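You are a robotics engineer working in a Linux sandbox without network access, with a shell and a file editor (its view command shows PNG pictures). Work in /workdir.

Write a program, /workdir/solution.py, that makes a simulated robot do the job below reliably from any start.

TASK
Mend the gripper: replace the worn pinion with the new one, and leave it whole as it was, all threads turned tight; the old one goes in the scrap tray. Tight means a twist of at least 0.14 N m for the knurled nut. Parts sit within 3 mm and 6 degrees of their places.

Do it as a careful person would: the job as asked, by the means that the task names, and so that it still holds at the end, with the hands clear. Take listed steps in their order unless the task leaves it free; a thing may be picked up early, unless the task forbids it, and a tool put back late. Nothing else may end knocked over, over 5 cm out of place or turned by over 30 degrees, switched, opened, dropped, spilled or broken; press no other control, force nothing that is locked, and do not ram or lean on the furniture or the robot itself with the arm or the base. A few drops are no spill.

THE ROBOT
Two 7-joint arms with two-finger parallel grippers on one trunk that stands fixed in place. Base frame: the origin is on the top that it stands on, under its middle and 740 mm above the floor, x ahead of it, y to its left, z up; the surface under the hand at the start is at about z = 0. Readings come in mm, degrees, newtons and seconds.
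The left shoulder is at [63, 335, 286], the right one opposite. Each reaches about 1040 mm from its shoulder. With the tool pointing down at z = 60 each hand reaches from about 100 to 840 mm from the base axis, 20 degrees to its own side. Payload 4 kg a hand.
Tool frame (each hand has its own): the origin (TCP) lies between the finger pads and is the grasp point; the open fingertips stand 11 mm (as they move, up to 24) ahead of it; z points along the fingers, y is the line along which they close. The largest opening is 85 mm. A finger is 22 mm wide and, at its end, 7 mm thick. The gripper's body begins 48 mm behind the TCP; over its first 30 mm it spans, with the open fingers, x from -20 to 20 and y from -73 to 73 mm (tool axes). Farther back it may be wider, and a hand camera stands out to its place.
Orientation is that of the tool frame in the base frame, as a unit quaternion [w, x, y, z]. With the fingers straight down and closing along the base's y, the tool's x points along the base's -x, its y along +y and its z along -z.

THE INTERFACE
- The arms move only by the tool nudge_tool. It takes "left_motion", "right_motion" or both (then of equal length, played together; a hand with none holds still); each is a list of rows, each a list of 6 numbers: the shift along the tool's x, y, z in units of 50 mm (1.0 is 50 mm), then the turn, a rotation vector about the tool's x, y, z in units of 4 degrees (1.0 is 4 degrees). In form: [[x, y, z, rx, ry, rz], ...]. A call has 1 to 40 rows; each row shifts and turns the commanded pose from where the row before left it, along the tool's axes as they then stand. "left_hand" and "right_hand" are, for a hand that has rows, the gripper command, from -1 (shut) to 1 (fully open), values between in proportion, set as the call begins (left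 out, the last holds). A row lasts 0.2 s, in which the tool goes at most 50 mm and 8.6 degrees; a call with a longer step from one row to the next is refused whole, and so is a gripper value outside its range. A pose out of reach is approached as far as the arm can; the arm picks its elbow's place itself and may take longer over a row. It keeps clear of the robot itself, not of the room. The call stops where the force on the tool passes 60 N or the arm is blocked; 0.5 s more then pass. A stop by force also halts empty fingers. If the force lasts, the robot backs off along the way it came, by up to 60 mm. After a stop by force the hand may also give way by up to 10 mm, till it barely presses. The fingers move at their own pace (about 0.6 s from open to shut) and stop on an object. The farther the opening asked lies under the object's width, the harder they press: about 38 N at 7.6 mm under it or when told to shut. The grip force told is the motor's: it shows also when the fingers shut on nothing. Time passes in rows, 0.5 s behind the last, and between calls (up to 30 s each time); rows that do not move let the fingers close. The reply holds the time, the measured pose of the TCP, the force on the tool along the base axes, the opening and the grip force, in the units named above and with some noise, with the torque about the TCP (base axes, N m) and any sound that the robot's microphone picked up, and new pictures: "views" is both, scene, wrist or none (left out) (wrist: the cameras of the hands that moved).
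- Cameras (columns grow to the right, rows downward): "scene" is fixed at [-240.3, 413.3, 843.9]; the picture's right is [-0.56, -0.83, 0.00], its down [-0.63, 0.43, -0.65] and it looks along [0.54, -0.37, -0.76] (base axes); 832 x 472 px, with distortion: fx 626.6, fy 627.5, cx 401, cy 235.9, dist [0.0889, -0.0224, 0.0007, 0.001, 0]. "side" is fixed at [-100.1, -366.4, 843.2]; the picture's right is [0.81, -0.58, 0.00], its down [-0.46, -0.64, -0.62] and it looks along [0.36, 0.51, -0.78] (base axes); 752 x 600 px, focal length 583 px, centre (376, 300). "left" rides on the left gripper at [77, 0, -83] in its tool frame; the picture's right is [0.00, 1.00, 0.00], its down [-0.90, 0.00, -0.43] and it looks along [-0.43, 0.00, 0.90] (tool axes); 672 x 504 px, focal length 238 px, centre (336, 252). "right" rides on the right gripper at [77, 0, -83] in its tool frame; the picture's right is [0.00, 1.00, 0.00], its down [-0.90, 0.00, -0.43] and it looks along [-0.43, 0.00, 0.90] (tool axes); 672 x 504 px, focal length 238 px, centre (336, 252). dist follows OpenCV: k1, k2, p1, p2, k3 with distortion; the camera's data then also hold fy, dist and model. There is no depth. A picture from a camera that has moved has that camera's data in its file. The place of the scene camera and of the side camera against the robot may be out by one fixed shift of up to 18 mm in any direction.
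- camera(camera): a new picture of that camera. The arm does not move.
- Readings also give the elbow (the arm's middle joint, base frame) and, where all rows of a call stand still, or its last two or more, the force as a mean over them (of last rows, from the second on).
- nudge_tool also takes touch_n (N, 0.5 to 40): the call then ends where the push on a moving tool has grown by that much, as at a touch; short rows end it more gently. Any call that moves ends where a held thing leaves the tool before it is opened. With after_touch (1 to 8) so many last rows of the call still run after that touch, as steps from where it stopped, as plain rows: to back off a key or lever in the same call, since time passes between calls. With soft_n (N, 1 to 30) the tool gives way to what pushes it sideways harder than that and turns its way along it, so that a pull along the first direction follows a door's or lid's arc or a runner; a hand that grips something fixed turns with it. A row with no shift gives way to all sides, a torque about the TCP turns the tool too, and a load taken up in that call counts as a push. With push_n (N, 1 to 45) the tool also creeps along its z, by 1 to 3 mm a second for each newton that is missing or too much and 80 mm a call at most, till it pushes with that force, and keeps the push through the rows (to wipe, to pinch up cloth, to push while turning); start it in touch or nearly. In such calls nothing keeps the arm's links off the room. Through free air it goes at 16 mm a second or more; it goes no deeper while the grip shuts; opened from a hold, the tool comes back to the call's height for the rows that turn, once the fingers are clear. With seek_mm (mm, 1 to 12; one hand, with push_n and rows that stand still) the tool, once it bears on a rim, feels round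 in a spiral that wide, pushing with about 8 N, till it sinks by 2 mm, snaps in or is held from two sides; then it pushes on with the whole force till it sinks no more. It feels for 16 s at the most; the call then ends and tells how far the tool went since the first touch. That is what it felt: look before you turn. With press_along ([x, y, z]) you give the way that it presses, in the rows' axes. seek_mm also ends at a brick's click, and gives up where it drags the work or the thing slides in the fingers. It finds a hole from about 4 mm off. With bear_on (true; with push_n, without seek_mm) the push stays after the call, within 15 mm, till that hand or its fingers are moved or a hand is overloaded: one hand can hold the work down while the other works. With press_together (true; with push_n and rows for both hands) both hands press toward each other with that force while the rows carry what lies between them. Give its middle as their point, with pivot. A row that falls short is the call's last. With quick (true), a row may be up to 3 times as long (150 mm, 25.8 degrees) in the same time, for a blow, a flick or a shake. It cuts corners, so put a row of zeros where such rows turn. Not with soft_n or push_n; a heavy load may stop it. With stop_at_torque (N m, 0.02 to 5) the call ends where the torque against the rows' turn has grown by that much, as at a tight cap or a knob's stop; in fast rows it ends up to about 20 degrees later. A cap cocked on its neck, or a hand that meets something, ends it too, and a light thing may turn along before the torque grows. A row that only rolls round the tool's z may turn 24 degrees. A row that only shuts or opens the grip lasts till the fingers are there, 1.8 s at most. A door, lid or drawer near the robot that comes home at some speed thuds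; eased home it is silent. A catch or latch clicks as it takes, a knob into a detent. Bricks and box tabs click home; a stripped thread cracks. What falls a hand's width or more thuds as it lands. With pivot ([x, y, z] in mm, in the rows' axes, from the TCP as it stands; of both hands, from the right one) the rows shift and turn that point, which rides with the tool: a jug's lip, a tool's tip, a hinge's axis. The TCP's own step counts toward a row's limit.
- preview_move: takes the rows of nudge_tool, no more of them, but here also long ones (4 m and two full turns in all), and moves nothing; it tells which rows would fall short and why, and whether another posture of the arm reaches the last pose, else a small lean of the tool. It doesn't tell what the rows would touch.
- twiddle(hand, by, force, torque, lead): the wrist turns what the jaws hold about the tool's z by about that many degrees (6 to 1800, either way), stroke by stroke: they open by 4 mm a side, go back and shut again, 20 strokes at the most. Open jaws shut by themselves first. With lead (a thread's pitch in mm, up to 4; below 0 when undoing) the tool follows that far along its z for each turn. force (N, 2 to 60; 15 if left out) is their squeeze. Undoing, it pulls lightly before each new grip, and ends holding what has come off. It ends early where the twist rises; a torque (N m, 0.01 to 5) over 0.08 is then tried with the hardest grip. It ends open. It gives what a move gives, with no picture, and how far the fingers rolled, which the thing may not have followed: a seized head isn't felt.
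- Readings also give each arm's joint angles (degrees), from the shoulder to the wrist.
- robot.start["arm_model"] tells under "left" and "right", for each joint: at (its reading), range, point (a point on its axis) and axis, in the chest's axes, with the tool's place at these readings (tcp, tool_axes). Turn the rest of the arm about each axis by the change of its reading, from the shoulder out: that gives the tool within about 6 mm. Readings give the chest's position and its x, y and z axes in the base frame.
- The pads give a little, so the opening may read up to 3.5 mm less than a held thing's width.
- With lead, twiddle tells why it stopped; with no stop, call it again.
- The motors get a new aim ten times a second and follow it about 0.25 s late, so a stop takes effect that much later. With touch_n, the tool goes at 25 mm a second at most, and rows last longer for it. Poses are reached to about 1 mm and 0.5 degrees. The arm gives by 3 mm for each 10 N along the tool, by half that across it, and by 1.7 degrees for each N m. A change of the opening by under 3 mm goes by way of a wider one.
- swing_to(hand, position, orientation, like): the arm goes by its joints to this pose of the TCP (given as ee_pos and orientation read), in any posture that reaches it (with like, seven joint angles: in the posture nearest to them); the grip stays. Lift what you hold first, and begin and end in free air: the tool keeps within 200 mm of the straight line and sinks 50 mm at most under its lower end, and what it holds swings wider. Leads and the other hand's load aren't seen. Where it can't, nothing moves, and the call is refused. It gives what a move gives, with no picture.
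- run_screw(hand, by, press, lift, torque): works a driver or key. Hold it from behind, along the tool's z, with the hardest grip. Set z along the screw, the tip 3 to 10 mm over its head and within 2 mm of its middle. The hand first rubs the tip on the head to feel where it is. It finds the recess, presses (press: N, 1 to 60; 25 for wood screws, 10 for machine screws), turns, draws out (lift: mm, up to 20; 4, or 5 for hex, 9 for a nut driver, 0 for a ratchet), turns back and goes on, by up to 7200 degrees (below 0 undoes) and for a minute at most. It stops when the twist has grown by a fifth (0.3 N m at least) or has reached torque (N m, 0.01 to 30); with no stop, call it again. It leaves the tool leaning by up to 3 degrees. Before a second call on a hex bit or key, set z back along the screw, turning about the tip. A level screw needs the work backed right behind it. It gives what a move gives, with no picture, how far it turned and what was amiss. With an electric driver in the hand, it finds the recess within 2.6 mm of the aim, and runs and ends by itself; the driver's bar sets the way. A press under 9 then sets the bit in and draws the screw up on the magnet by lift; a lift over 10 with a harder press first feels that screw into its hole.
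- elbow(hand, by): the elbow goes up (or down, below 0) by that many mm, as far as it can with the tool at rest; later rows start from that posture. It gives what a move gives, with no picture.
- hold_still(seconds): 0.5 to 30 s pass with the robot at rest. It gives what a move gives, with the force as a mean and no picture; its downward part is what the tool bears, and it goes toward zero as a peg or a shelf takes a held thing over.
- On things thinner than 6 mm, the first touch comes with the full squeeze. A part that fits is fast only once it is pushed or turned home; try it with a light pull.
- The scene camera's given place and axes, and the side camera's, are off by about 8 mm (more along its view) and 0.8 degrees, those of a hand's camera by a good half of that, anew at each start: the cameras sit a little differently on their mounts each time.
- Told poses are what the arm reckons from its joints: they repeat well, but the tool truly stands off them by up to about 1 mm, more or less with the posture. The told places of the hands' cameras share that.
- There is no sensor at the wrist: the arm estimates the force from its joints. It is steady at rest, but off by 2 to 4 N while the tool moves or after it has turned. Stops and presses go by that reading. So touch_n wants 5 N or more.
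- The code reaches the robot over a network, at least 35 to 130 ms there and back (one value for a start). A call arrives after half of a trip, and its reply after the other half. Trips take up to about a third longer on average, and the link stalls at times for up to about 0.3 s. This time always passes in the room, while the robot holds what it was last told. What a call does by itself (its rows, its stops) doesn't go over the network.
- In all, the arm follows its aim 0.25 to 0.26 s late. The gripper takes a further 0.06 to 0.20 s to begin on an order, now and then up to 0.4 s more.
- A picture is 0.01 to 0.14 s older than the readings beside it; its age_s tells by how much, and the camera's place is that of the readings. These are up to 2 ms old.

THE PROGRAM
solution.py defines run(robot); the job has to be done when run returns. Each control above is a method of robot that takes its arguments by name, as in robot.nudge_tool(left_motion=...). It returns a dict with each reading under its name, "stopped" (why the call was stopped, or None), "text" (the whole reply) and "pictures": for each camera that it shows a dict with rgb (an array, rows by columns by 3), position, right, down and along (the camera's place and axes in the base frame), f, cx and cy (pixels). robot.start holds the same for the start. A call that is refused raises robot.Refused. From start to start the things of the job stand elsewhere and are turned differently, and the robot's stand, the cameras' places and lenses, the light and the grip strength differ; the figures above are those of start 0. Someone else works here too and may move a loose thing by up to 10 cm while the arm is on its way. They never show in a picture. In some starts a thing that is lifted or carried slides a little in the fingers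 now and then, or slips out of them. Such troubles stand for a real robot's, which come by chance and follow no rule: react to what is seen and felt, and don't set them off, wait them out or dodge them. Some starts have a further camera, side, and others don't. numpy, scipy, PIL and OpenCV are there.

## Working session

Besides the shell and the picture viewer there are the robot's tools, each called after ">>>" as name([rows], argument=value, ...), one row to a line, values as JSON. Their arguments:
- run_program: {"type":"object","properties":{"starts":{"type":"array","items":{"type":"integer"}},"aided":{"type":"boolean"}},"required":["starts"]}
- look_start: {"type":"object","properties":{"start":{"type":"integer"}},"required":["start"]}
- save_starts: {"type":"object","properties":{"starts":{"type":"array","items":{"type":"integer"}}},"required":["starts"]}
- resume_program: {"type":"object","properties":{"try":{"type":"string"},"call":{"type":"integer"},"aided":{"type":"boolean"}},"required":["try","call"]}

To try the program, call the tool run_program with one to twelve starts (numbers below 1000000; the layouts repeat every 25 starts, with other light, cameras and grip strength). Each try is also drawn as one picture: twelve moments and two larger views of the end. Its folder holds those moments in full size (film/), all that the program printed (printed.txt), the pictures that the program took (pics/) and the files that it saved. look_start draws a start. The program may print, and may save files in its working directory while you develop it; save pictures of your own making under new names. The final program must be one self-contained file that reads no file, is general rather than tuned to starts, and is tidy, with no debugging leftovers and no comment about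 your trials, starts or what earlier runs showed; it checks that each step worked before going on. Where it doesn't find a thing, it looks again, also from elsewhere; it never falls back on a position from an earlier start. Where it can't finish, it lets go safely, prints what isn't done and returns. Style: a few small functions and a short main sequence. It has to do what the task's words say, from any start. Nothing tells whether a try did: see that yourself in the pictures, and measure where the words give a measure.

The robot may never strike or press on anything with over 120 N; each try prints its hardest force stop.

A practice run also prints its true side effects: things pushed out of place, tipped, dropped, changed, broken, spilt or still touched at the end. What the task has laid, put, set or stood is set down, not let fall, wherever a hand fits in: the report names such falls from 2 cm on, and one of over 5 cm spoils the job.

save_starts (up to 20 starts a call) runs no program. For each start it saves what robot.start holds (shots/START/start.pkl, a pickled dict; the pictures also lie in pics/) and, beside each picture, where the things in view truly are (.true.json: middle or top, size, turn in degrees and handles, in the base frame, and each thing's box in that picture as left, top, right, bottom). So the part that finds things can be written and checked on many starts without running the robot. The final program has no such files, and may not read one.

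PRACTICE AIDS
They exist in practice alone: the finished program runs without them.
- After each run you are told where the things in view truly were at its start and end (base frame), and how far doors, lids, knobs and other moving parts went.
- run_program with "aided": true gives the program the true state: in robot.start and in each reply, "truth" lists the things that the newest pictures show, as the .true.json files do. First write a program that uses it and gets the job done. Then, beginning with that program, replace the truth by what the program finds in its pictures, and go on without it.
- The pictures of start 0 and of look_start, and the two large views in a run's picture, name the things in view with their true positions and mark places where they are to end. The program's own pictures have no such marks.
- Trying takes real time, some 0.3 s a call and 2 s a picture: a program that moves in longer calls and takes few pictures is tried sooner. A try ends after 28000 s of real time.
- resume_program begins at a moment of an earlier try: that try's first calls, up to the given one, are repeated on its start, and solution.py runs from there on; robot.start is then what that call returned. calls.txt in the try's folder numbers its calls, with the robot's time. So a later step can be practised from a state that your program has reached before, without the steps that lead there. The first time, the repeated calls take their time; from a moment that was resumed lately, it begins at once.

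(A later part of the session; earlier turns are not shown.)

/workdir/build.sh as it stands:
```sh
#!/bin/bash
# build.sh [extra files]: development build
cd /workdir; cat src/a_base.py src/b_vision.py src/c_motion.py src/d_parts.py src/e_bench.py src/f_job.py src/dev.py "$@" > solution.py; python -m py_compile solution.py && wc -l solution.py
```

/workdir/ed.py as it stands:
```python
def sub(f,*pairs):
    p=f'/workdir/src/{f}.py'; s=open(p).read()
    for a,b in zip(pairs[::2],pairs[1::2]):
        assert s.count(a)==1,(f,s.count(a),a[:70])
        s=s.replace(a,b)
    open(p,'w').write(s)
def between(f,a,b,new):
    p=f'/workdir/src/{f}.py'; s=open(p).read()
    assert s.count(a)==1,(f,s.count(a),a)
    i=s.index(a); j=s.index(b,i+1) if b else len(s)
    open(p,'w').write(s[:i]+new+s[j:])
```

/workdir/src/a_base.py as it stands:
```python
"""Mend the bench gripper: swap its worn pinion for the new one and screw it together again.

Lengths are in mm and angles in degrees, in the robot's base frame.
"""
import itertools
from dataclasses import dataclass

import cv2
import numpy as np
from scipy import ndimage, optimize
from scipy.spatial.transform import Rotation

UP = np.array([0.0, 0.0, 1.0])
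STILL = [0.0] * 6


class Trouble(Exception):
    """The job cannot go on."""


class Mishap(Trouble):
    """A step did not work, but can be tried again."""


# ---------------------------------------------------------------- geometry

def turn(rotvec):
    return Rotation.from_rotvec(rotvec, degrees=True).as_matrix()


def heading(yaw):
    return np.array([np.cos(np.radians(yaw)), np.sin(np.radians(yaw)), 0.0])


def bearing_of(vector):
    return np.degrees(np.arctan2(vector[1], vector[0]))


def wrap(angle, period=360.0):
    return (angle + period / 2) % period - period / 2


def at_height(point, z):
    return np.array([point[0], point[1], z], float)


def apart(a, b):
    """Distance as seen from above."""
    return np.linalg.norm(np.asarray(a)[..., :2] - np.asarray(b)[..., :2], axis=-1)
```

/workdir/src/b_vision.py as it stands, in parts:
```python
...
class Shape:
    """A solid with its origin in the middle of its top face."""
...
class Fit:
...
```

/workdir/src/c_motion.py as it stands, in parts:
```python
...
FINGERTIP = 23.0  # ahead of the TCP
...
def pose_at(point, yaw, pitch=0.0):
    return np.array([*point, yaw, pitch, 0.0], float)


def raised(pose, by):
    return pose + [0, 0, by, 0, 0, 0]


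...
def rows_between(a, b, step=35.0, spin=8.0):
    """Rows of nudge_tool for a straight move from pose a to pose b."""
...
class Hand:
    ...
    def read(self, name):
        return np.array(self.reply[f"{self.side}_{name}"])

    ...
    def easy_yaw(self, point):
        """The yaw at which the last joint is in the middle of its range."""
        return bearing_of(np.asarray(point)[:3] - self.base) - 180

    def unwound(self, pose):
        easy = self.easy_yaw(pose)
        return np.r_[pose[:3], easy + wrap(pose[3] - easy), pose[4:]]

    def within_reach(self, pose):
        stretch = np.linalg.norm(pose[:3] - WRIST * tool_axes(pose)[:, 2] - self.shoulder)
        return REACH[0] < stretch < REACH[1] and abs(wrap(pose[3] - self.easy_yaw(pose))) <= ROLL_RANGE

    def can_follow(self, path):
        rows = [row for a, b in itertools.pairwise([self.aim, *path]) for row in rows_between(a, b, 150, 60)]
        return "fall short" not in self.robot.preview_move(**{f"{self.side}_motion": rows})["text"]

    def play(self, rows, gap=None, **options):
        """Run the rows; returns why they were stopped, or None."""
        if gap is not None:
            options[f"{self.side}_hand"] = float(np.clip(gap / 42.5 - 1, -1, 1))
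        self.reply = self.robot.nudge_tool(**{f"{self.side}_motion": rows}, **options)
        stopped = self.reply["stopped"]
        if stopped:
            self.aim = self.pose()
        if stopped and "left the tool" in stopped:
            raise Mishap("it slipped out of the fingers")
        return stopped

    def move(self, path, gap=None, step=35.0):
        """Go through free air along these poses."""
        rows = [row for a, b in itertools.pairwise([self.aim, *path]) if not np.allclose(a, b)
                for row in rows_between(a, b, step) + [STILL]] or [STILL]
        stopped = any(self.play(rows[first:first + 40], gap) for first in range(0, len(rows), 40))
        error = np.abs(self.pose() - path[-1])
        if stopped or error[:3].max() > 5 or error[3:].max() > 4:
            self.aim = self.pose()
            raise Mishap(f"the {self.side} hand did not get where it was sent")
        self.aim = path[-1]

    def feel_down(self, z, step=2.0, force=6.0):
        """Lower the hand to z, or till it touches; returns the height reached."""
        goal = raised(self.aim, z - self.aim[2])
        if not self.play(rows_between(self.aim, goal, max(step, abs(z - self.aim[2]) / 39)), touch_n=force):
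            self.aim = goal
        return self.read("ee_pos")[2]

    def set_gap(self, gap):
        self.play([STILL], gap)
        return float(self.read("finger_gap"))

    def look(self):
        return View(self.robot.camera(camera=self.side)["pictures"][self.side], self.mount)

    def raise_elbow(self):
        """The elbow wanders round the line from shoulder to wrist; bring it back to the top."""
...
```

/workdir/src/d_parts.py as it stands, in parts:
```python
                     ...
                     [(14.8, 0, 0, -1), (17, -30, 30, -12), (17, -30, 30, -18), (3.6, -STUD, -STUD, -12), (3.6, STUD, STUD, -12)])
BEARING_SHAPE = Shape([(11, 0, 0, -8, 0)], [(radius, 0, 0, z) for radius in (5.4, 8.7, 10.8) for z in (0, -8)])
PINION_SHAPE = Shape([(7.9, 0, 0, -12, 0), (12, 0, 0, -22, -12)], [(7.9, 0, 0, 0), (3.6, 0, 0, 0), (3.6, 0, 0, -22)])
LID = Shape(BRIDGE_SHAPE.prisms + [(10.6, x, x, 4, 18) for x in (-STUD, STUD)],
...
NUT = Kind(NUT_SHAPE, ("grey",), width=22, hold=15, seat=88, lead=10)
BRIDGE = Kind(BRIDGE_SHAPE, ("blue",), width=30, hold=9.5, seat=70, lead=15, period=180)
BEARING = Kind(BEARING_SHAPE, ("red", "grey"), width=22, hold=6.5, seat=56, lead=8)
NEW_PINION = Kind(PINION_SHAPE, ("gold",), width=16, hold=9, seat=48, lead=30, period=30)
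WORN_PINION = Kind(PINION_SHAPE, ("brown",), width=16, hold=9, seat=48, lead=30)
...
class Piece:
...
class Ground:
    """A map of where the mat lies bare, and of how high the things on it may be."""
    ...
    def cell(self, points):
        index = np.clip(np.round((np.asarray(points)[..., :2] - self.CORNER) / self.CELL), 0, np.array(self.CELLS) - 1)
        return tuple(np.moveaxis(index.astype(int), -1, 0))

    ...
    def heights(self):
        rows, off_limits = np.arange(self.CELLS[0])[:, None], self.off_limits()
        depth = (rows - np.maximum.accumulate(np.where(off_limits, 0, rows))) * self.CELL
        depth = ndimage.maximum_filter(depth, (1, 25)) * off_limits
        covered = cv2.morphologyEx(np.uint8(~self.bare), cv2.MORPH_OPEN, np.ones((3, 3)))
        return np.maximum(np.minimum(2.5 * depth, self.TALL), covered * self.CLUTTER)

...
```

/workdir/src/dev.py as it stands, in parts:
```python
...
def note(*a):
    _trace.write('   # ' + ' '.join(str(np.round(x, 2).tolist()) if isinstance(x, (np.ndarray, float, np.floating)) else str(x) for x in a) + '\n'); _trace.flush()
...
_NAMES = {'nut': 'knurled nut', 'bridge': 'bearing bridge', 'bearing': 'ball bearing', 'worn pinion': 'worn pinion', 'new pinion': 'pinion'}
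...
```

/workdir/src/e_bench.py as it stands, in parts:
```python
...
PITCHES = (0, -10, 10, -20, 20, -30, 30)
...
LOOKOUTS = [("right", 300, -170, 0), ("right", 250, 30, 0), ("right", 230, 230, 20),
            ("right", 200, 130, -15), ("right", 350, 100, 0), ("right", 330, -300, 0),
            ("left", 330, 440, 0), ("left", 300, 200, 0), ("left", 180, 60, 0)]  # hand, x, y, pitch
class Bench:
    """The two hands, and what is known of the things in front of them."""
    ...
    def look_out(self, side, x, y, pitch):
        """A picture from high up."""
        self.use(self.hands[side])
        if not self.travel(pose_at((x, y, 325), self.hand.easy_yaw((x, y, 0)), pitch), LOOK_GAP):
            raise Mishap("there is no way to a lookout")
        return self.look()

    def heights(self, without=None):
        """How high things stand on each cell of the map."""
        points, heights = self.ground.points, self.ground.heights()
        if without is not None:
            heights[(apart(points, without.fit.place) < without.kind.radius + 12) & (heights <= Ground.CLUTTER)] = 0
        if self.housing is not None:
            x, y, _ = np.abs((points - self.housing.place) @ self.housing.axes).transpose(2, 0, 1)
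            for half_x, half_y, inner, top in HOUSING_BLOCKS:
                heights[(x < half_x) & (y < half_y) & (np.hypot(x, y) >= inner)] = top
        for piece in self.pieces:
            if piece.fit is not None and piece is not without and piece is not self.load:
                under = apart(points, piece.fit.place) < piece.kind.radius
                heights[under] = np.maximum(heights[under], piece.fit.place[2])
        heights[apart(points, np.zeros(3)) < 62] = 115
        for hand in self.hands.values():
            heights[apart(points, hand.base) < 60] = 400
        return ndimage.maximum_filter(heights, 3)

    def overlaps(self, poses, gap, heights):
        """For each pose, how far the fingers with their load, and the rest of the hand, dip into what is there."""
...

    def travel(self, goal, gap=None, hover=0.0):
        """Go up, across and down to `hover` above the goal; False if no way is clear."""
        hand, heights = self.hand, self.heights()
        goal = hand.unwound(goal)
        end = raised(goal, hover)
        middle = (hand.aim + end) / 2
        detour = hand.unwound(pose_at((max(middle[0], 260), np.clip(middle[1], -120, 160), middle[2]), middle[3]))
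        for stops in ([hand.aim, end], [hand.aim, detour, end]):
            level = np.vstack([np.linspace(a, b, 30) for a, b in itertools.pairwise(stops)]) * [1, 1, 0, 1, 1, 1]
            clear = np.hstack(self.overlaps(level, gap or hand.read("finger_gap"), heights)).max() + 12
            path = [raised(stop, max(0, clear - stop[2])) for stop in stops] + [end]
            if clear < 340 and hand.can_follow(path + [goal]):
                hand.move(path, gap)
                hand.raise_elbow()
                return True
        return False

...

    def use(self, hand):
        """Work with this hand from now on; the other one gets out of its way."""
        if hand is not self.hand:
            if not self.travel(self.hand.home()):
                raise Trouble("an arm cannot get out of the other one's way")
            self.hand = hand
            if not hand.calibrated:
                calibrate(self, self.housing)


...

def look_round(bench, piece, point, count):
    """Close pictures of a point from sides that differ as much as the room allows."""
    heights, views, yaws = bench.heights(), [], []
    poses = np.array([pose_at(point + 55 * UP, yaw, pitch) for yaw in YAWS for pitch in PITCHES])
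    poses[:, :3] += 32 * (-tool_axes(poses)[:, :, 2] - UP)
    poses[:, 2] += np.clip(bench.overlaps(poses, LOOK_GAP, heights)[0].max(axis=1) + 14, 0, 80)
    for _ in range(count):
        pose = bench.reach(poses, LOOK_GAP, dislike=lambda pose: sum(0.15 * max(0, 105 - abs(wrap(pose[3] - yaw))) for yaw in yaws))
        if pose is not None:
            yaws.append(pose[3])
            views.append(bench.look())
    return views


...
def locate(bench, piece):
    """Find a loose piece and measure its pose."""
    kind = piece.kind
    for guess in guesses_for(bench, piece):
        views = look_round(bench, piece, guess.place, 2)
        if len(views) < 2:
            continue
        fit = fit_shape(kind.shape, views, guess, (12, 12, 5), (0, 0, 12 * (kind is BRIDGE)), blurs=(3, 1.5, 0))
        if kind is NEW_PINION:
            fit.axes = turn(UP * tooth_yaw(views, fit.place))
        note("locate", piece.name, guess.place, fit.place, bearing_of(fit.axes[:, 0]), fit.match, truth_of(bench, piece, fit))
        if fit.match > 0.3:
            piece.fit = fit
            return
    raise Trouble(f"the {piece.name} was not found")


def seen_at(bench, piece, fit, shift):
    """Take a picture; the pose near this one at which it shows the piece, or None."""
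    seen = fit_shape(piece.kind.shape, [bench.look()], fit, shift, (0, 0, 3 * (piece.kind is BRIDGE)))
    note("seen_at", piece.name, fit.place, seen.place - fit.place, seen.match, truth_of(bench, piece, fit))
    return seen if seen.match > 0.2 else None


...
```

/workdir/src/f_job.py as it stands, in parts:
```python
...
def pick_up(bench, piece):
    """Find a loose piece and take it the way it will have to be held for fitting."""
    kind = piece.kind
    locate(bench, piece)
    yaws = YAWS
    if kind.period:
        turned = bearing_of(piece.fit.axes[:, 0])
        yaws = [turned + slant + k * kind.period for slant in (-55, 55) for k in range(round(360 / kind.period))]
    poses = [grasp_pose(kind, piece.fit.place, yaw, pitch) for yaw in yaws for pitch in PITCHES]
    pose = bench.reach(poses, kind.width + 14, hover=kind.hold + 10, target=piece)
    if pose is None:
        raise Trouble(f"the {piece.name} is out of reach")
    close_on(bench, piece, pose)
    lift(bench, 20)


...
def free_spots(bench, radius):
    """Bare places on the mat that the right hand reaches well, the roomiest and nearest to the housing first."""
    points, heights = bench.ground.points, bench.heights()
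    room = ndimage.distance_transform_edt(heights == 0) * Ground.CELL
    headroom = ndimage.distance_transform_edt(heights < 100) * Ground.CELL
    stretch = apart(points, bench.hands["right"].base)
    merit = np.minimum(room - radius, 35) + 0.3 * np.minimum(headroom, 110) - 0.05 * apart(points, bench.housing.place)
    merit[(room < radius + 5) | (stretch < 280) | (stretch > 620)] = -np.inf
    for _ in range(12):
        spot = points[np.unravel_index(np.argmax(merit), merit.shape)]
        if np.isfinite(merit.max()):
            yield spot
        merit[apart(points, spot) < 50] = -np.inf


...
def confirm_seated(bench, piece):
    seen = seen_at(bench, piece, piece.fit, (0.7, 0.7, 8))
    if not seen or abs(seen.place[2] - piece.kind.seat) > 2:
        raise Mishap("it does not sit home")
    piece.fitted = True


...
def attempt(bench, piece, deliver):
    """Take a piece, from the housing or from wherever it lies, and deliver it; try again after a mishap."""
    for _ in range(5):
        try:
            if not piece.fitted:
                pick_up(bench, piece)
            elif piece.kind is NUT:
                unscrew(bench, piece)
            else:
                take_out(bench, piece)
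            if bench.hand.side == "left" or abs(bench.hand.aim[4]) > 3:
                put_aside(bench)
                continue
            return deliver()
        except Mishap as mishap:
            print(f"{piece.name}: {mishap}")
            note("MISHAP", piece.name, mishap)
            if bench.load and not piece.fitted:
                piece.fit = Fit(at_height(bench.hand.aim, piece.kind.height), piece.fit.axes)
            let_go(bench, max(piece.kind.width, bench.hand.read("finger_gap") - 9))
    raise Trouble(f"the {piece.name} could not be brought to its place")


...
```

```bash
cd /workdir; python - <<'EOF'
from ed import *
between('c_motion','    def can_follow','    def play','''    def can_follow(self, path):
        rows = [row for a, b in itertools.pairwise([self.aim, *path]) if not np.allclose(a, b)
                for row in rows_between(a, b, 400, 60)] or [STILL]
        return "fall short" not in self.robot.preview_move(**{f"{self.side}_motion": rows})["text"]

''')
between('c_motion','    def move(','    def feel_down','''    def move(self, path, gap=None, step=35.0):
        """Go through free air along these poses, pausing where the way up or down meets the way across."""
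        rows, upright = [], None
        for a, b in itertools.pairwise([self.aim, *path]):
            if not np.allclose(a, b):
                rows += [STILL] * (upright is not None and upright != (apart(a, b) < 1)) + rows_between(a, b, step)
                upright = apart(a, b) < 1
        rows.append(STILL)
        stopped = any(self.play(rows[first:first + 40], gap) for first in range(0, len(rows), 40))
        error = np.abs(self.pose() - path[-1])
        if stopped or error[:3].max() > 5 or error[3:].max() > 4:
            self.aim = self.pose()
            raise Mishap(f"the {self.side} hand did not get where it was sent")
        self.aim = path[-1]

''')
sub('d_parts','depth = (rows - np.maximum.accumulate(np.where(off_limits, 0, rows))) * self.CELL',
 'depth = (rows - np.maximum.accumulate(np.where(off_limits & (self.points[..., 0] > 0), 0, rows))) * self.CELL',
 'Shape([(11, 0, 0, -8, 0)], [(radius, 0, 0, z) for radius in (5.4, 8.7, 10.8) for z in (0, -8)])','Shape([(11, 0, 0, -7, 0)], [(radius, 0, 0, z) for radius in (5.4, 8.7, 10.8) for z in (0, -7)])',
 'hold=6.5, seat=56, lead=8','hold=5.5, seat=55, lead=8',
 '[(7.9, 0, 0, 0), (3.6, 0, 0, 0), (3.6, 0, 0, -22)]','[(7.9, 0, 0, -0.8), (3.6, 0, 0, -0.8), (3.6, 0, 0, -22)]',
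 'Shape([(7.9, 0, 0, -12, 0), (12','Shape([(7.9, 0, 0, -12, -0.8), (12')
sub('e_bench','''        for hand in self.hands.values():
            heights[apart(points, hand.base) < 60] = 400
''','')
between('e_bench','    def travel(','    def use(','''    def path_over(self, stops, gap, heights):
        """Poses along straight legs through the stops, each raised above what stands on or near the way."""
        legs = []
        for a, b in itertools.pairwise(stops):
            count = np.clip(np.ceil(max(apart(a, b) / 34, np.abs(b - a)[3:].sum() / 15.8)), 1, 32 // (len(stops) - 1))
            legs.append(np.linspace(a, b, 3 * int(count), endpoint=False))
        poses = np.vstack([*legs, stops[-1]])
        needed = poses[:, 2] + np.hstack(self.overlaps(poses, gap, heights)).max(axis=1) + 12
        z = np.maximum(poses[:, 2], ndimage.maximum_filter1d(needed, 9))
        poses[:, 2] = np.minimum(np.maximum.accumulate(z), np.maximum.accumulate(z[::-1])[::-1])
        return [*poses[::3], stops[-1]]

    def travel(self, goal, gap=None, hover=0.0):
        """Go over whatever is in the way to `hover` above the goal; False if the arm cannot."""
        hand, heights = self.hand, self.heights()
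        goal = hand.unwound(goal)
        end = raised(goal, hover)
        middle = (hand.aim + end) / 2
        detours = [[], [(260, np.clip(middle[1], -120, 180), middle[2])], [(230, 50, 250)]]
        paths = [self.path_over([hand.aim, *(pose_at(point, hand.easy_yaw(point)) for point in detour), end],
                                gap or hand.read("finger_gap"), heights) for detour in detours]
        for path in sorted(paths, key=lambda path: np.abs(np.diff([hand.aim, *path], axis=0)).sum()):
            if hand.can_follow(path + [goal]):
                hand.move(path, gap)
                hand.raise_elbow()
                return True
        return False

    def ranked(self, hand, poses, gap, target=None, dislike=lambda pose: 0):
        """Those of the poses that the hand can take, with their costs, the easiest first."""
        heights, options = self.heights(without=target), []
        for other in self.hands.values():
            heights[apart(self.ground.points, other.base) < 60] = 400
        for pose, fingers, rest in zip(poses, *self.overlaps(np.array(poses), gap, heights)):
            if fingers.max() <= Ground.CLUTTER + 1 and rest.max() < -5 and hand.within_reach(pose):
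                strain = 0.02 * abs(wrap(pose[3] - hand.easy_yaw(pose))) + 0.5 * abs(pose[4])
                options.append((np.maximum(fingers, 0).mean() + 0.1 * max(0, rest.max() + 40) + strain + dislike(pose), pose))
        return sorted(options, key=lambda option: option[0])

    def reach(self, poses, gap=None, hover=0.0, **preferences):
        """Bring the hand to `hover` above the easiest of these poses; returns that pose, or None."""
        for _, pose in self.ranked(self.hand, poses, gap or self.hand.read("finger_gap"), **preferences)[:25]:
            if self.travel(pose, gap, hover):
                return self.hand.unwound(pose)
        return None

    def hands_for(self, point):
        """The hands in the order in which they suit for taking something there; the right one is preferred."""
        poses = [pose_at(at_height(point, max(point[2], 45)) + turn(UP * yaw) @ turn([0, pitch, 0]) @ UP * FINGERTIP, yaw, pitch)
                 for yaw in YAWS for pitch in PITCHES]
        leans = {side: min([abs(pose[4]) for _, pose in self.ranked(hand, poses, 40)], default=99)
                 for side, hand in self.hands.items()}
        return sorted(self.hands.values(), key=lambda hand: leans[hand.side] + 5 * (hand.side == "left") - 10 * (hand is self.hand))

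''')
sub('e_bench','''    heights, views, yaws = bench.heights(), [], []
''','''    bench.use(bench.hands_for(point)[0])
    heights, views, yaws = bench.heights(), [], []
''','def look_round(bench, piece, point, count)','def look_round(bench, point, count)','look_round(bench, piece, guess.place, 2)','look_round(bench, guess.place, 2)',
'(12, 12, 5), (0, 0, 12','(12, 12, 12), (0, 0, 12')
sub('f_job','''    pose = bench.reach(poses, kind.width + 14, hover=kind.hold + 10, target=piece)
    if pose is None:
        raise''','''    for hand in bench.hands_for(piece.fit.place):
        bench.use(hand)
        pose = bench.reach(poses, kind.width + 14, hover=kind.hold + 10, target=piece)
        if pose is not None:
            break
    else:
        raise''',
'''    seen = seen_at(bench, piece, piece.fit, (0.7, 0.7, 8))
    if not seen or abs(seen.place[2] - piece.kind.seat) > 2:
        raise Mishap("it does not sit home")
    piece.fitted = True''','''    seat = piece.fit
    seen = seen_at(bench, piece, seat, (4, 4, 0))
    if not seen or apart(seen.place, seat.place) > 1.6:
        locate(bench, piece)
        if np.abs(piece.fit.place - seat.place).max() > 2:
            raise Mishap("it does not sit home")
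    piece.fit, piece.fitted = seat, True''',
'''    headroom = ndimage.distance_transform_edt(heights < 100) * Ground.CELL
    stretch = apart(points, bench.hands["right"].base)
    merit = np.minimum(room - radius, 35) + 0.3 * np.minimum(headroom, 110) - 0.05 * apart(points, bench.housing.place)
''','''    headroom = np.minimum(ndimage.distance_transform_edt(heights < 100) * Ground.CELL, apart(points, bench.hands["left"].base) - 70)
    stretch = apart(points, bench.hands["right"].base)
    merit = (np.minimum(room - radius, 35) + 0.3 * np.minimum(headroom, 110) + 0.2 * np.minimum(points[..., 0], 120)
             - 0.05 * apart(points, bench.housing.place))
''','''                piece.fit = Fit(at_height(bench.hand.aim, piece.kind.height), piece.fit.axes)
''','''                below = bench.heights(without=piece)[bench.ground.cell(bench.hand.aim)]
                piece.fit = Fit(at_height(bench.hand.aim, piece.kind.height + below * (below > 35) * 0.8), piece.fit.axes)
''')
EOF
cat >> src/dev.py <<'EOF'
def restore(robot, run, fitted=()):
    """Rebuild the bench's state for a resumed try."""
    import json, re
    robot.start = dict(robot.start)
    robot.start.setdefault('arm_model', {s: {'point': [[60, y * 330, -128.3], [63, y * 334.5, 0]]} for s, y in (('left', 1), ('right', -1))})
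    bench = Bench(robot)
    line = [l for l in open(f'/workdir/runs/{run}/trace.txt') if '# calibration' in l][0]
    c = np.array(json.loads(line[line.index('['):line.index(']') + 1]))
    bench.hand.mount[:] = c[:6]; bench.hand.calibrated = True
    bench.housing = Fit(at_height(c[6:8], 0), turn(UP * c[8]))
    bench.hand.move([raised(bench.hand.aim, max(0, 325 - bench.hand.aim[2]))])
    things = {}
    for l in LOOKOUTS[:3]:
        bench.look_out(*l)
        for t in robot.truth:
            if 'centre' in t: things[t['name'], tuple(np.round(np.array(t['centre'][:2]) / 8))] = t
    kinds = {'nut': NUT, 'bridge': BRIDGE, 'bearing': BEARING, 'worn pinion': WORN_PINION, 'new pinion': NEW_PINION}
    for name, kind in kinds.items():
        for (n, _), t in things.items():
            if n == _NAMES[name]:
                fit = Fit(np.array(t['centre']) + UP * kind.height / 2, turn(UP * (t['yaw'] + 90)))
                bench.pieces.append(Piece(name, kind, fit, t['centre'][2] > 30))
    return bench
def true_place(bench, piece, near):
    ts = [t for t in bench.robot.truth if t['name'] == _NAMES[piece.name] and 'centre' in t]
    return min(ts, key=lambda t: apart(t['centre'], near)) if ts else None
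EOF
cat > x_drop.py <<'EOF'
RUN='011_start7'; SEED=1
def experiment(robot):
    bench=restore(robot,RUN); rng=np.random.default_rng(SEED)
    for piece in bench.pieces:
        if piece.kind is WORN_PINION: continue
        pick_up(bench,piece)
        spot=next(free_spots(bench,45))
        hand=bench.hand
        pose=bench.reach([pose_at(at_height(spot,rng.uniform(80,130)),yaw,p) for yaw in YAWS for p in (-35,35)])
        bench.load=None; hand.set_gap(60); robot.hold_still(seconds=3)
        hand.move([raised(hand.aim,60)]); bench.look()
        t=true_place(bench,piece,spot)
        if not t: print('lost',piece.name); continue
        piece.fit=Fit(np.array(t['centre'])+UP*10,np.eye(3))
        n=robot._n
        look_round(bench,piece.fit.place,4)
        t=true_place(bench,piece,t['centre'])
        note('DROP',piece.name,n,robot._n,t['centre'],t['yaw'],t['tilt']); print(piece.name,spot,t['centre'],t['tilt'])
EOF
./build.sh x_drop.py; grep -B3 "# tray" runs/011_start7/trace.txt | cut -c1-100;  grep -B3 "# tray" runs/011_start0/trace.txt | cut -c1-100; grep -n -E " (3[6-9][0-9]|40[0-9])\.[0-9] s" runs/011_start7/calls.txt | sed -n 1,40p | tr '\n' ';'; echo;  grep -E " 37[0-9]\.[0-9] s" runs/011_start0/calls.txt| tr '\n' ';'
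```

```text
1095 solution.py
184 nudge r5  t395.8 [224.2,-265.3,87.8] [-165.1,-13.8,0.0] F[-0.1,-1.0,-0.5] Mz-0.01 g28.8/0.0 J[25
185 camer r0  
   # seen_at worn pinion [221.77, -266.0, 26.0] [-0.31, 0.42, 0.0] 0.6 TRUE [221.0, -266.0, 15.0] ya
   # tray [203.17, -273.35, 10.0] 0.9200000166893005
182 nudge r4  t380.0 [218.2,-157.8,86.6] [-120.0,-7.3,0.2] F[0.2,0.2,-0.5] Mz-0.02 g28.7/0.1 J[46,20
183 camer r0  
   # seen_at worn pinion [217.74, -159.5, 26.0] [-0.85, -0.65, 0.0] 0.59 TRUE [217.0, -161.0, 15.0] 
   # tray [204.17, -174.19, 10.0] 0.9599999785423279
162:162 360.5 s nudge_tool;163:163 362.1 s nudge_tool;164:164 363.6 s nudge_tool;165:165 365.1 s nudge_tool;166:166 365.3 s preview_move;167:167 368.1 s nudge_tool;168:168 370.9 s nudge_tool;169:169 371.9 s nudge_tool;170:170 373.4 s nudge_tool;171:171 373.5 s camera;172:172 374.0 s preview_move;173:173 377.6 s nudge_tool;174:174 377.7 s camera;175:175 378.0 s preview_move;176:176 381.4 s nudge_tool;177:177 383.2 s nudge_tool;178:178 384.2 s nudge_tool;179:179 386.6 s nudge_tool;180:180 386.8 s preview_move;181:181 390.9 s nudge_tool;182:182 393.1 s nudge_tool;183:183 394.2 s nudge_tool;184:184 395.8 s nudge_tool;185:185 395.9 s camera;186:186 396.4 s preview_move;187:187 400.1 s nudge_tool;188:188 400.2 s camera;189:189 400.4 s preview_move;190:190 402.7 s nudge_tool;191:191 402.8 s camera;192:192 404.7 s preview_move;193:193 408.5 s nudge_tool;
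177 371.3 s nudge_tool;178 371.6 s preview_move;179 375.0 s nudge_tool;180 377.6 s nudge_tool;181 378.6 s nudge_tool;
```

```bash
cd /workdir; ls; wc -l src/*.py; cat build.sh; cat x_drop.py
```

```text
__pycache__
base.py
build.sh
e1.py
e2.py
e3.py
e4.py
e5.py
e6.py
e7.py
ed.py
m_motion.py
mk.sh
mont.py
pics
runs
shots
solution.py
src
start0
summ.py
t_cal.py
t_dim.py
t_lib.py
tools.py
tr.sh
v
x_drop.py
x_survey.py
   50 src/a_base.py
  123 src/b_vision.py
  136 src/c_motion.py
  111 src/d_parts.py
   81 src/dev.py
  278 src/e_bench.py
  298 src/f_job.py
 1077 total
#!/bin/bash
# build.sh [extra files]: development build
cd /workdir; cat src/a_base.py src/b_vision.py src/c_motion.py src/d_parts.py src/e_bench.py src/f_job.py src/dev.py "$@" > solution.py; python -m py_compile solution.py && wc -l solution.py
RUN='011_start7'; SEED=1
def experiment(robot):
    bench=restore(robot,RUN); rng=np.random.default_rng(SEED)
    for piece in bench.pieces:
        if piece.kind is WORN_PINION: continue
        pick_up(bench,piece)
        spot=next(free_spots(bench,45))
        hand=bench.hand
        pose=bench.reach([pose_at(at_height(spot,rng.uniform(80,130)),yaw,p) for yaw in YAWS for p in (-35,35)])
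        bench.load=None; hand.set_gap(60); robot.hold_still(seconds=3)
        hand.move([raised(hand.aim,60)]); bench.look()
        t=true_place(bench,piece,spot)
        if not t: print('lost',piece.name); continue
        piece.fit=Fit(np.array(t['centre'])+UP*10,np.eye(3))
        n=robot._n
        look_round(bench,piece.fit.place,4)
        t=true_place(bench,piece,t['centre'])
        note('DROP',piece.name,n,robot._n,t['centre'],t['yaw'],t['tilt']); print(piece.name,spot,t['centre'],t['tilt'])
```

```bash
cd /workdir; cat src/a_base.py src/b_vision.py src/c_motion.py
```

```text
"""Mend the bench gripper: swap its worn pinion for the new one and screw it together again.

Lengths are in mm and angles in degrees, in the robot's base frame.
"""
import itertools
from dataclasses import dataclass

import cv2
import numpy as np
from scipy import ndimage, optimize
from scipy.spatial.transform import Rotation

UP = np.array([0.0, 0.0, 1.0])
STILL = [0.0] * 6


class Trouble(Exception):
    """The job cannot go on."""


class Mishap(Trouble):
    """A step did not work, but can be tried again."""


# ---------------------------------------------------------------- geometry

def turn(rotvec):
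    return Rotation.from_rotvec(rotvec, degrees=True).as_matrix()


def heading(yaw):
    return np.array([np.cos(np.radians(yaw)), np.sin(np.radians(yaw)), 0.0])


def bearing_of(vector):
    return np.degrees(np.arctan2(vector[1], vector[0]))


def wrap(angle, period=360.0):
    return (angle + period / 2) % period - period / 2


def at_height(point, z):
    return np.array([point[0], point[1], z], float)


def apart(a, b):
    """Distance as seen from above."""
    return np.linalg.norm(np.asarray(a)[..., :2] - np.asarray(b)[..., :2], axis=-1)


# ---------------------------------------------------------------- pictures

class View:
    """A hand camera's picture, its colours balanced on the green mat."""

    def __init__(self, picture, mount):
        self.picture, self.mount = picture, mount
        rgb = picture["rgb"].astype(np.float32)
        self.rgb = rgb
        mat = self.coloured("mat")
        if mat.mean() > 0.02:
            self.rgb = rgb * np.float32(MAT_RGB / np.median(rgb[mat], axis=0))
        self.edges = {}

    def camera(self):
        """Place and axes of the camera, corrected for how it sits on its mount."""
        told = np.column_stack([self.picture[name] for name in ("right", "down", "along")])
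        return self.picture["position"] + told @ self.mount[:3], told @ turn(self.mount[3:])

    def project(self, points):
        """Pixels as complex numbers: column + row * 1j."""
        place, axes = self.camera()
        x, y, depth = np.moveaxis((points - place) @ axes, -1, 0)
        return (x + 1j * y) * self.picture["f"] / np.maximum(depth, 1e-3) + self.picture["cx"] + 1j * self.picture["cy"]

    def sample(self, image, points):
        return sample(image, self.project(points))

    def coloured(self, colour):
        hue, saturation, value = cv2.split(cv2.cvtColor(cv2.GaussianBlur(self.rgb, (0, 0), 0.8), cv2.COLOR_RGB2HSV))
        middle, spread, (palest, richest), darkest = COLOURS[colour]
        return (abs(wrap(hue - middle)) <= spread) & (saturation >= palest) & (saturation <= richest) & (value > darkest)

    def edge_field(self, blur):
        """Doubled direction of the edges at twice the picture's size; length near 1 on any clear edge."""
        if blur not in self.edges:
            image = cv2.resize(np.log(self.rgb + 20), None, fx=2, fy=2, interpolation=cv2.INTER_CUBIC)
            image = cv2.GaussianBlur(image, (0, 0), 1.2)
            slope = cv2.Sobel(image, -1, 1, 0, scale=0.25) + 1j * cv2.Sobel(image, -1, 0, 1, scale=0.25)
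            edges = (slope ** 2).sum(axis=2)
            edges /= cv2.dilate(abs(edges), np.ones((7, 7))) + 0.05 ** 2
            edges = np.dstack([edges.real, edges.imag])
            self.edges[blur] = cv2.GaussianBlur(edges, (0, 0), 2 * blur) * np.hypot(1, blur / 0.7) if blur else edges
        return self.edges[blur]

    def edge_match(self, points, tangents, blur):
        """For each model point, how well the picture shows an edge along its tangent (-1 to 1)."""
        pixels = self.project(points)
        way = (self.project(points + 0.1 * tangents) - pixels) ** 2
        seen = sample(self.edge_field(blur), 2 * pixels + (0.5 + 0.5j))
        return -(seen[..., 0] * way.real + seen[..., 1] * way.imag) / (abs(way) + 1e-12)


def sample(image, pixels):
    pixels = np.atleast_2d(pixels).astype(np.complex64)
    return cv2.remap(np.asarray(image, np.float32), pixels.real.copy(), pixels.imag.copy(), cv2.INTER_LINEAR)


MAT_RGB = np.array([62.0, 98.0, 78.0])
COLOURS = {  # hue, its spread, range of saturation, least value
    "mat": (145, 40, (0.17, 0.7), 15),
    "blue": (216, 20, (0.55, 1.0), 30),
    "red": (5, 14, (0.5, 1.0), 50),
    "gold": (44, 16, (0.45, 1.0), 45),
    "brown": (25, 20, (0.35, 1.0), 15),
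    "grey": (0, 180, (0.0, 0.17), 50),
}


# ---------------------------------------------------------------- shapes and their poses

@dataclass
class Shape:
    """A solid with its origin in the middle of its top face."""
    prisms: list  # radius, x from, x to, z from, z to
    rims: list  # radius, x from, x to, z of the edges that pictures show well

    def holds(self, points):
        x, y, z = np.moveaxis(points, -1, 0)
        inside = np.zeros(x.shape, bool)
        for r, x0, x1, z0, z1 in self.prisms:
            inside |= (np.hypot(x - np.clip(x, x0, x1), y) < r - 0.1) & (z > z0 + 0.1) & (z < z1 - 0.1)
        return inside

    def edges(self, eye):
        """Points and tangents of the edges that show from the eye, all in the shape's own frame."""
        points, tangents = (np.vstack(part) for part in zip(*(outline(*rim) for rim in self.rims)))
        rays = (eye - points) / np.linalg.norm(eye - points, axis=1, keepdims=True)
        shown = ~self.holds(points + rays * np.geomspace(1, 50, 16)[:, None, None]).any(axis=0)
        return points[shown], tangents[shown]


def outline(radius, x0, x1, z):
    """Points and tangents round a circle that is drawn out from x0 to x1."""
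    angles = np.linspace(0, 2 * np.pi, 4 * round(radius), endpoint=False) + 0.01
    points = [(radius * np.cos(a) + (x1 if np.cos(a) > 0 else x0), radius * np.sin(a), z) for a in angles]
    tangents = [(-np.sin(a), np.cos(a), 0) for a in angles]
    flanks = [(x, y, z) for x in np.arange(x0 + 1, x1, 2.0) for y in (-radius, radius)]
    return np.array(points + flanks), np.array(tangents + [(1, 0, 0)] * len(flanks))


@dataclass
class Fit:
    place: np.ndarray
    axes: np.ndarray
    match: float = 0.0  # share of the shape's edges that the pictures show


def fit_shape(shape, views, guess, shift, twist=(0, 0, 0), blurs=(1.5, 0)):
    """The pose near the guess, within these shifts and twists, at which the shape's edges show best."""
    random = np.random.default_rng(0)
    ranges = np.array([*shift, *twist], float)
    edges = [shape.edges(guess.axes.T @ (view.camera()[0] - guess.place)) for view in views]
    steps = random.uniform(-1, 1, (2000, 6)) * ranges
    for blur, spread in zip(np.repeat(blurs, 3), np.geomspace(0.12, 0.008, 3 * len(blurs))):
        places, axes = guess.place + steps[:, :3], turn(steps[:, 3:]) @ guess.axes
        matches = np.hstack([view.edge_match(places[:, None] + points @ axes.mT, tangents @ axes.mT, blur)
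                             for view, (points, tangents) in zip(views, edges)]).mean(axis=1)
        best = np.argsort(-matches)[:12]
        steps = np.repeat(steps[best], 40, axis=0) + random.normal(0, spread, (480, 6)) * ranges
    return Fit(places[best[0]], axes[best[0]], matches[best[0]])


# ---------------------------------------------------------------- hands
# A pose is (x, y, z, yaw, pitch, roll). With all angles at 0 the fingers point down and close
# along y, and the camera stands toward -x. A positive pitch leans the wrist away from the camera.

FINGERTIP = 23.0  # ahead of the TCP
WRIST = 309.5  # behind the TCP
REACH = (258.0, 712.0)  # of the wrist from the shoulder
ROLL_RANGE = 125.0  # of the last joint, to either side


def pose_at(point, yaw, pitch=0.0):
    return np.array([*point, yaw, pitch, 0.0], float)


def raised(pose, by):
    return pose + [0, 0, by, 0, 0, 0]


def tool_axes(poses):
    return Rotation.from_euler("ZYX", np.asarray(poses)[..., 3:], degrees=True).as_matrix() * [-1, 1, -1]


def rows_between(a, b, step=35.0, spin=8.0):
    """Rows of nudge_tool for a straight move from pose a to pose b."""
    change = b - a
    if np.allclose(np.delete(change, 3), 0) and np.allclose(a[4:], 0):
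        spin = max(spin, 23.0)
    count = int(np.ceil(max(np.linalg.norm(change[:3]) / step, np.abs(change[3:]).sum() / spin, 1)))
    poses = a + np.outer(np.arange(count + 1) / count, change)
    axes = tool_axes(poses)
    shifts = np.einsum("nij,ni->nj", axes[:-1], np.diff(np.round(poses[:, :3] - a[:3], 1), axis=0))
    turns = Rotation.from_matrix(axes[:-1].mT @ axes[1:]).as_rotvec(degrees=True)
    return np.hstack([shifts / 50, turns / 4]).tolist()


class Hand:
    """One arm with its gripper and camera. `aim` is the commanded pose."""

    def __init__(self, robot, side):
        self.robot, self.side, self.reply = robot, side, robot.start
        self.outward = 1 if side == "left" else -1
        chest = np.array(robot.start["chest position"])
        self.base, self.shoulder = chest + np.array(robot.start["arm_model"][side]["point"][:2])
        self.mount = np.zeros(6)
        self.calibrated = False
        self.aim = self.pose()

    def read(self, name):
        return np.array(self.reply[f"{self.side}_{name}"])

    def pose(self):
        axes = Rotation.from_quat(np.roll(self.read("orientation"), -1)).as_matrix() * [-1, 1, -1]
        return self.unwound(np.r_[self.read("ee_pos"), Rotation.from_matrix(axes).as_euler("ZYX", degrees=True)])

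    def easy_yaw(self, point):
        """The yaw at which the last joint is in the middle of its range."""
        return bearing_of(np.asarray(point)[:3] - self.base) - 180

    def unwound(self, pose):
        easy = self.easy_yaw(pose)
        return np.r_[pose[:3], easy + wrap(pose[3] - easy), pose[4:]]

    def within_reach(self, pose):
        stretch = np.linalg.norm(pose[:3] - WRIST * tool_axes(pose)[:, 2] - self.shoulder)
        return REACH[0] < stretch < REACH[1] and abs(wrap(pose[3] - self.easy_yaw(pose))) <= ROLL_RANGE

    def can_follow(self, path):
        rows = [row for a, b in itertools.pairwise([self.aim, *path]) if not np.allclose(a, b)
                for row in rows_between(a, b, 400, 60)] or [STILL]
        return "fall short" not in self.robot.preview_move(**{f"{self.side}_motion": rows})["text"]

    def play(self, rows, gap=None, **options):
        """Run the rows; returns why they were stopped, or None."""
        if gap is not None:
            options[f"{self.side}_hand"] = float(np.clip(gap / 42.5 - 1, -1, 1))
        self.reply = self.robot.nudge_tool(**{f"{self.side}_motion": rows}, **options)
        stopped = self.reply["stopped"]
        if stopped:
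            self.aim = self.pose()
        if stopped and "left the tool" in stopped:
            raise Mishap("it slipped out of the fingers")
        return stopped

    def move(self, path, gap=None, step=35.0):
        """Go through free air along these poses, pausing where the way up or down meets the way across."""
        rows, upright = [], None
        for a, b in itertools.pairwise([self.aim, *path]):
            if not np.allclose(a, b):
                rows += [STILL] * (upright is not None and upright != (apart(a, b) < 1)) + rows_between(a, b, step)
                upright = apart(a, b) < 1
        rows.append(STILL)
        stopped = any(self.play(rows[first:first + 40], gap) for first in range(0, len(rows), 40))
        error = np.abs(self.pose() - path[-1])
        if stopped or error[:3].max() > 5 or error[3:].max() > 4:
            self.aim = self.pose()
            raise Mishap(f"the {self.side} hand did not get where it was sent")
        self.aim = path[-1]

    def feel_down(self, z, step=2.0, force=6.0):
        """Lower the hand to z, or till it touches; returns the height reached."""
        goal = raised(self.aim, z - self.aim[2])
        if not self.play(rows_between(self.aim, goal, max(step, abs(z - self.aim[2]) / 39)), touch_n=force):
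            self.aim = goal
        return self.read("ee_pos")[2]

    def set_gap(self, gap):
        self.play([STILL], gap)
        return float(self.read("finger_gap"))

    def look(self):
        return View(self.robot.camera(camera=self.side)["pictures"][self.side], self.mount)

    def raise_elbow(self):
        """The elbow wanders round the line from shoulder to wrist; bring it back to the top."""
        line = self.aim[:3] - WRIST * tool_axes(self.aim)[:, 2] - self.shoulder
        arm, top = (np.cross(line, np.cross(vector, line)) / (line @ line) for vector in (self.read("elbow") - self.shoulder, UP))
        top *= np.linalg.norm(arm) / np.linalg.norm(top)
        swivel = np.degrees(np.arccos(np.clip(arm @ top / (arm @ arm), -1, 1)))
        if swivel > 20 + 0.3 * abs(self.aim[3] - self.easy_yaw(self.aim)):
            self.reply = self.robot.elbow(hand=self.side, by=float(top[2] - arm[2]))

    def swing_home(self):
        """From whatever posture, go high up to the arm's own side with the elbow up and the wrist unwound."""
        self.move([raised(self.aim, max(0, 350 - self.aim[2]))])
        home = self.home()
        azimuth = -self.outward * (home[3] + 180)
        quaternion = np.roll(Rotation.from_matrix(tool_axes(home)).as_quat(), 1)
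        self.reply = self.robot.swing_to(hand=self.side, position=home[:3].tolist(), orientation=quaternion.tolist(),
                                         like=[float(azimuth), 0, 0, 95, 0, 85, 0])
        self.aim = self.pose() if self.reply["stopped"] else home

    def home(self):
        point = at_height(self.base + [270, 130 * self.outward, 0], 360)
        return pose_at(point, self.easy_yaw(point))
```

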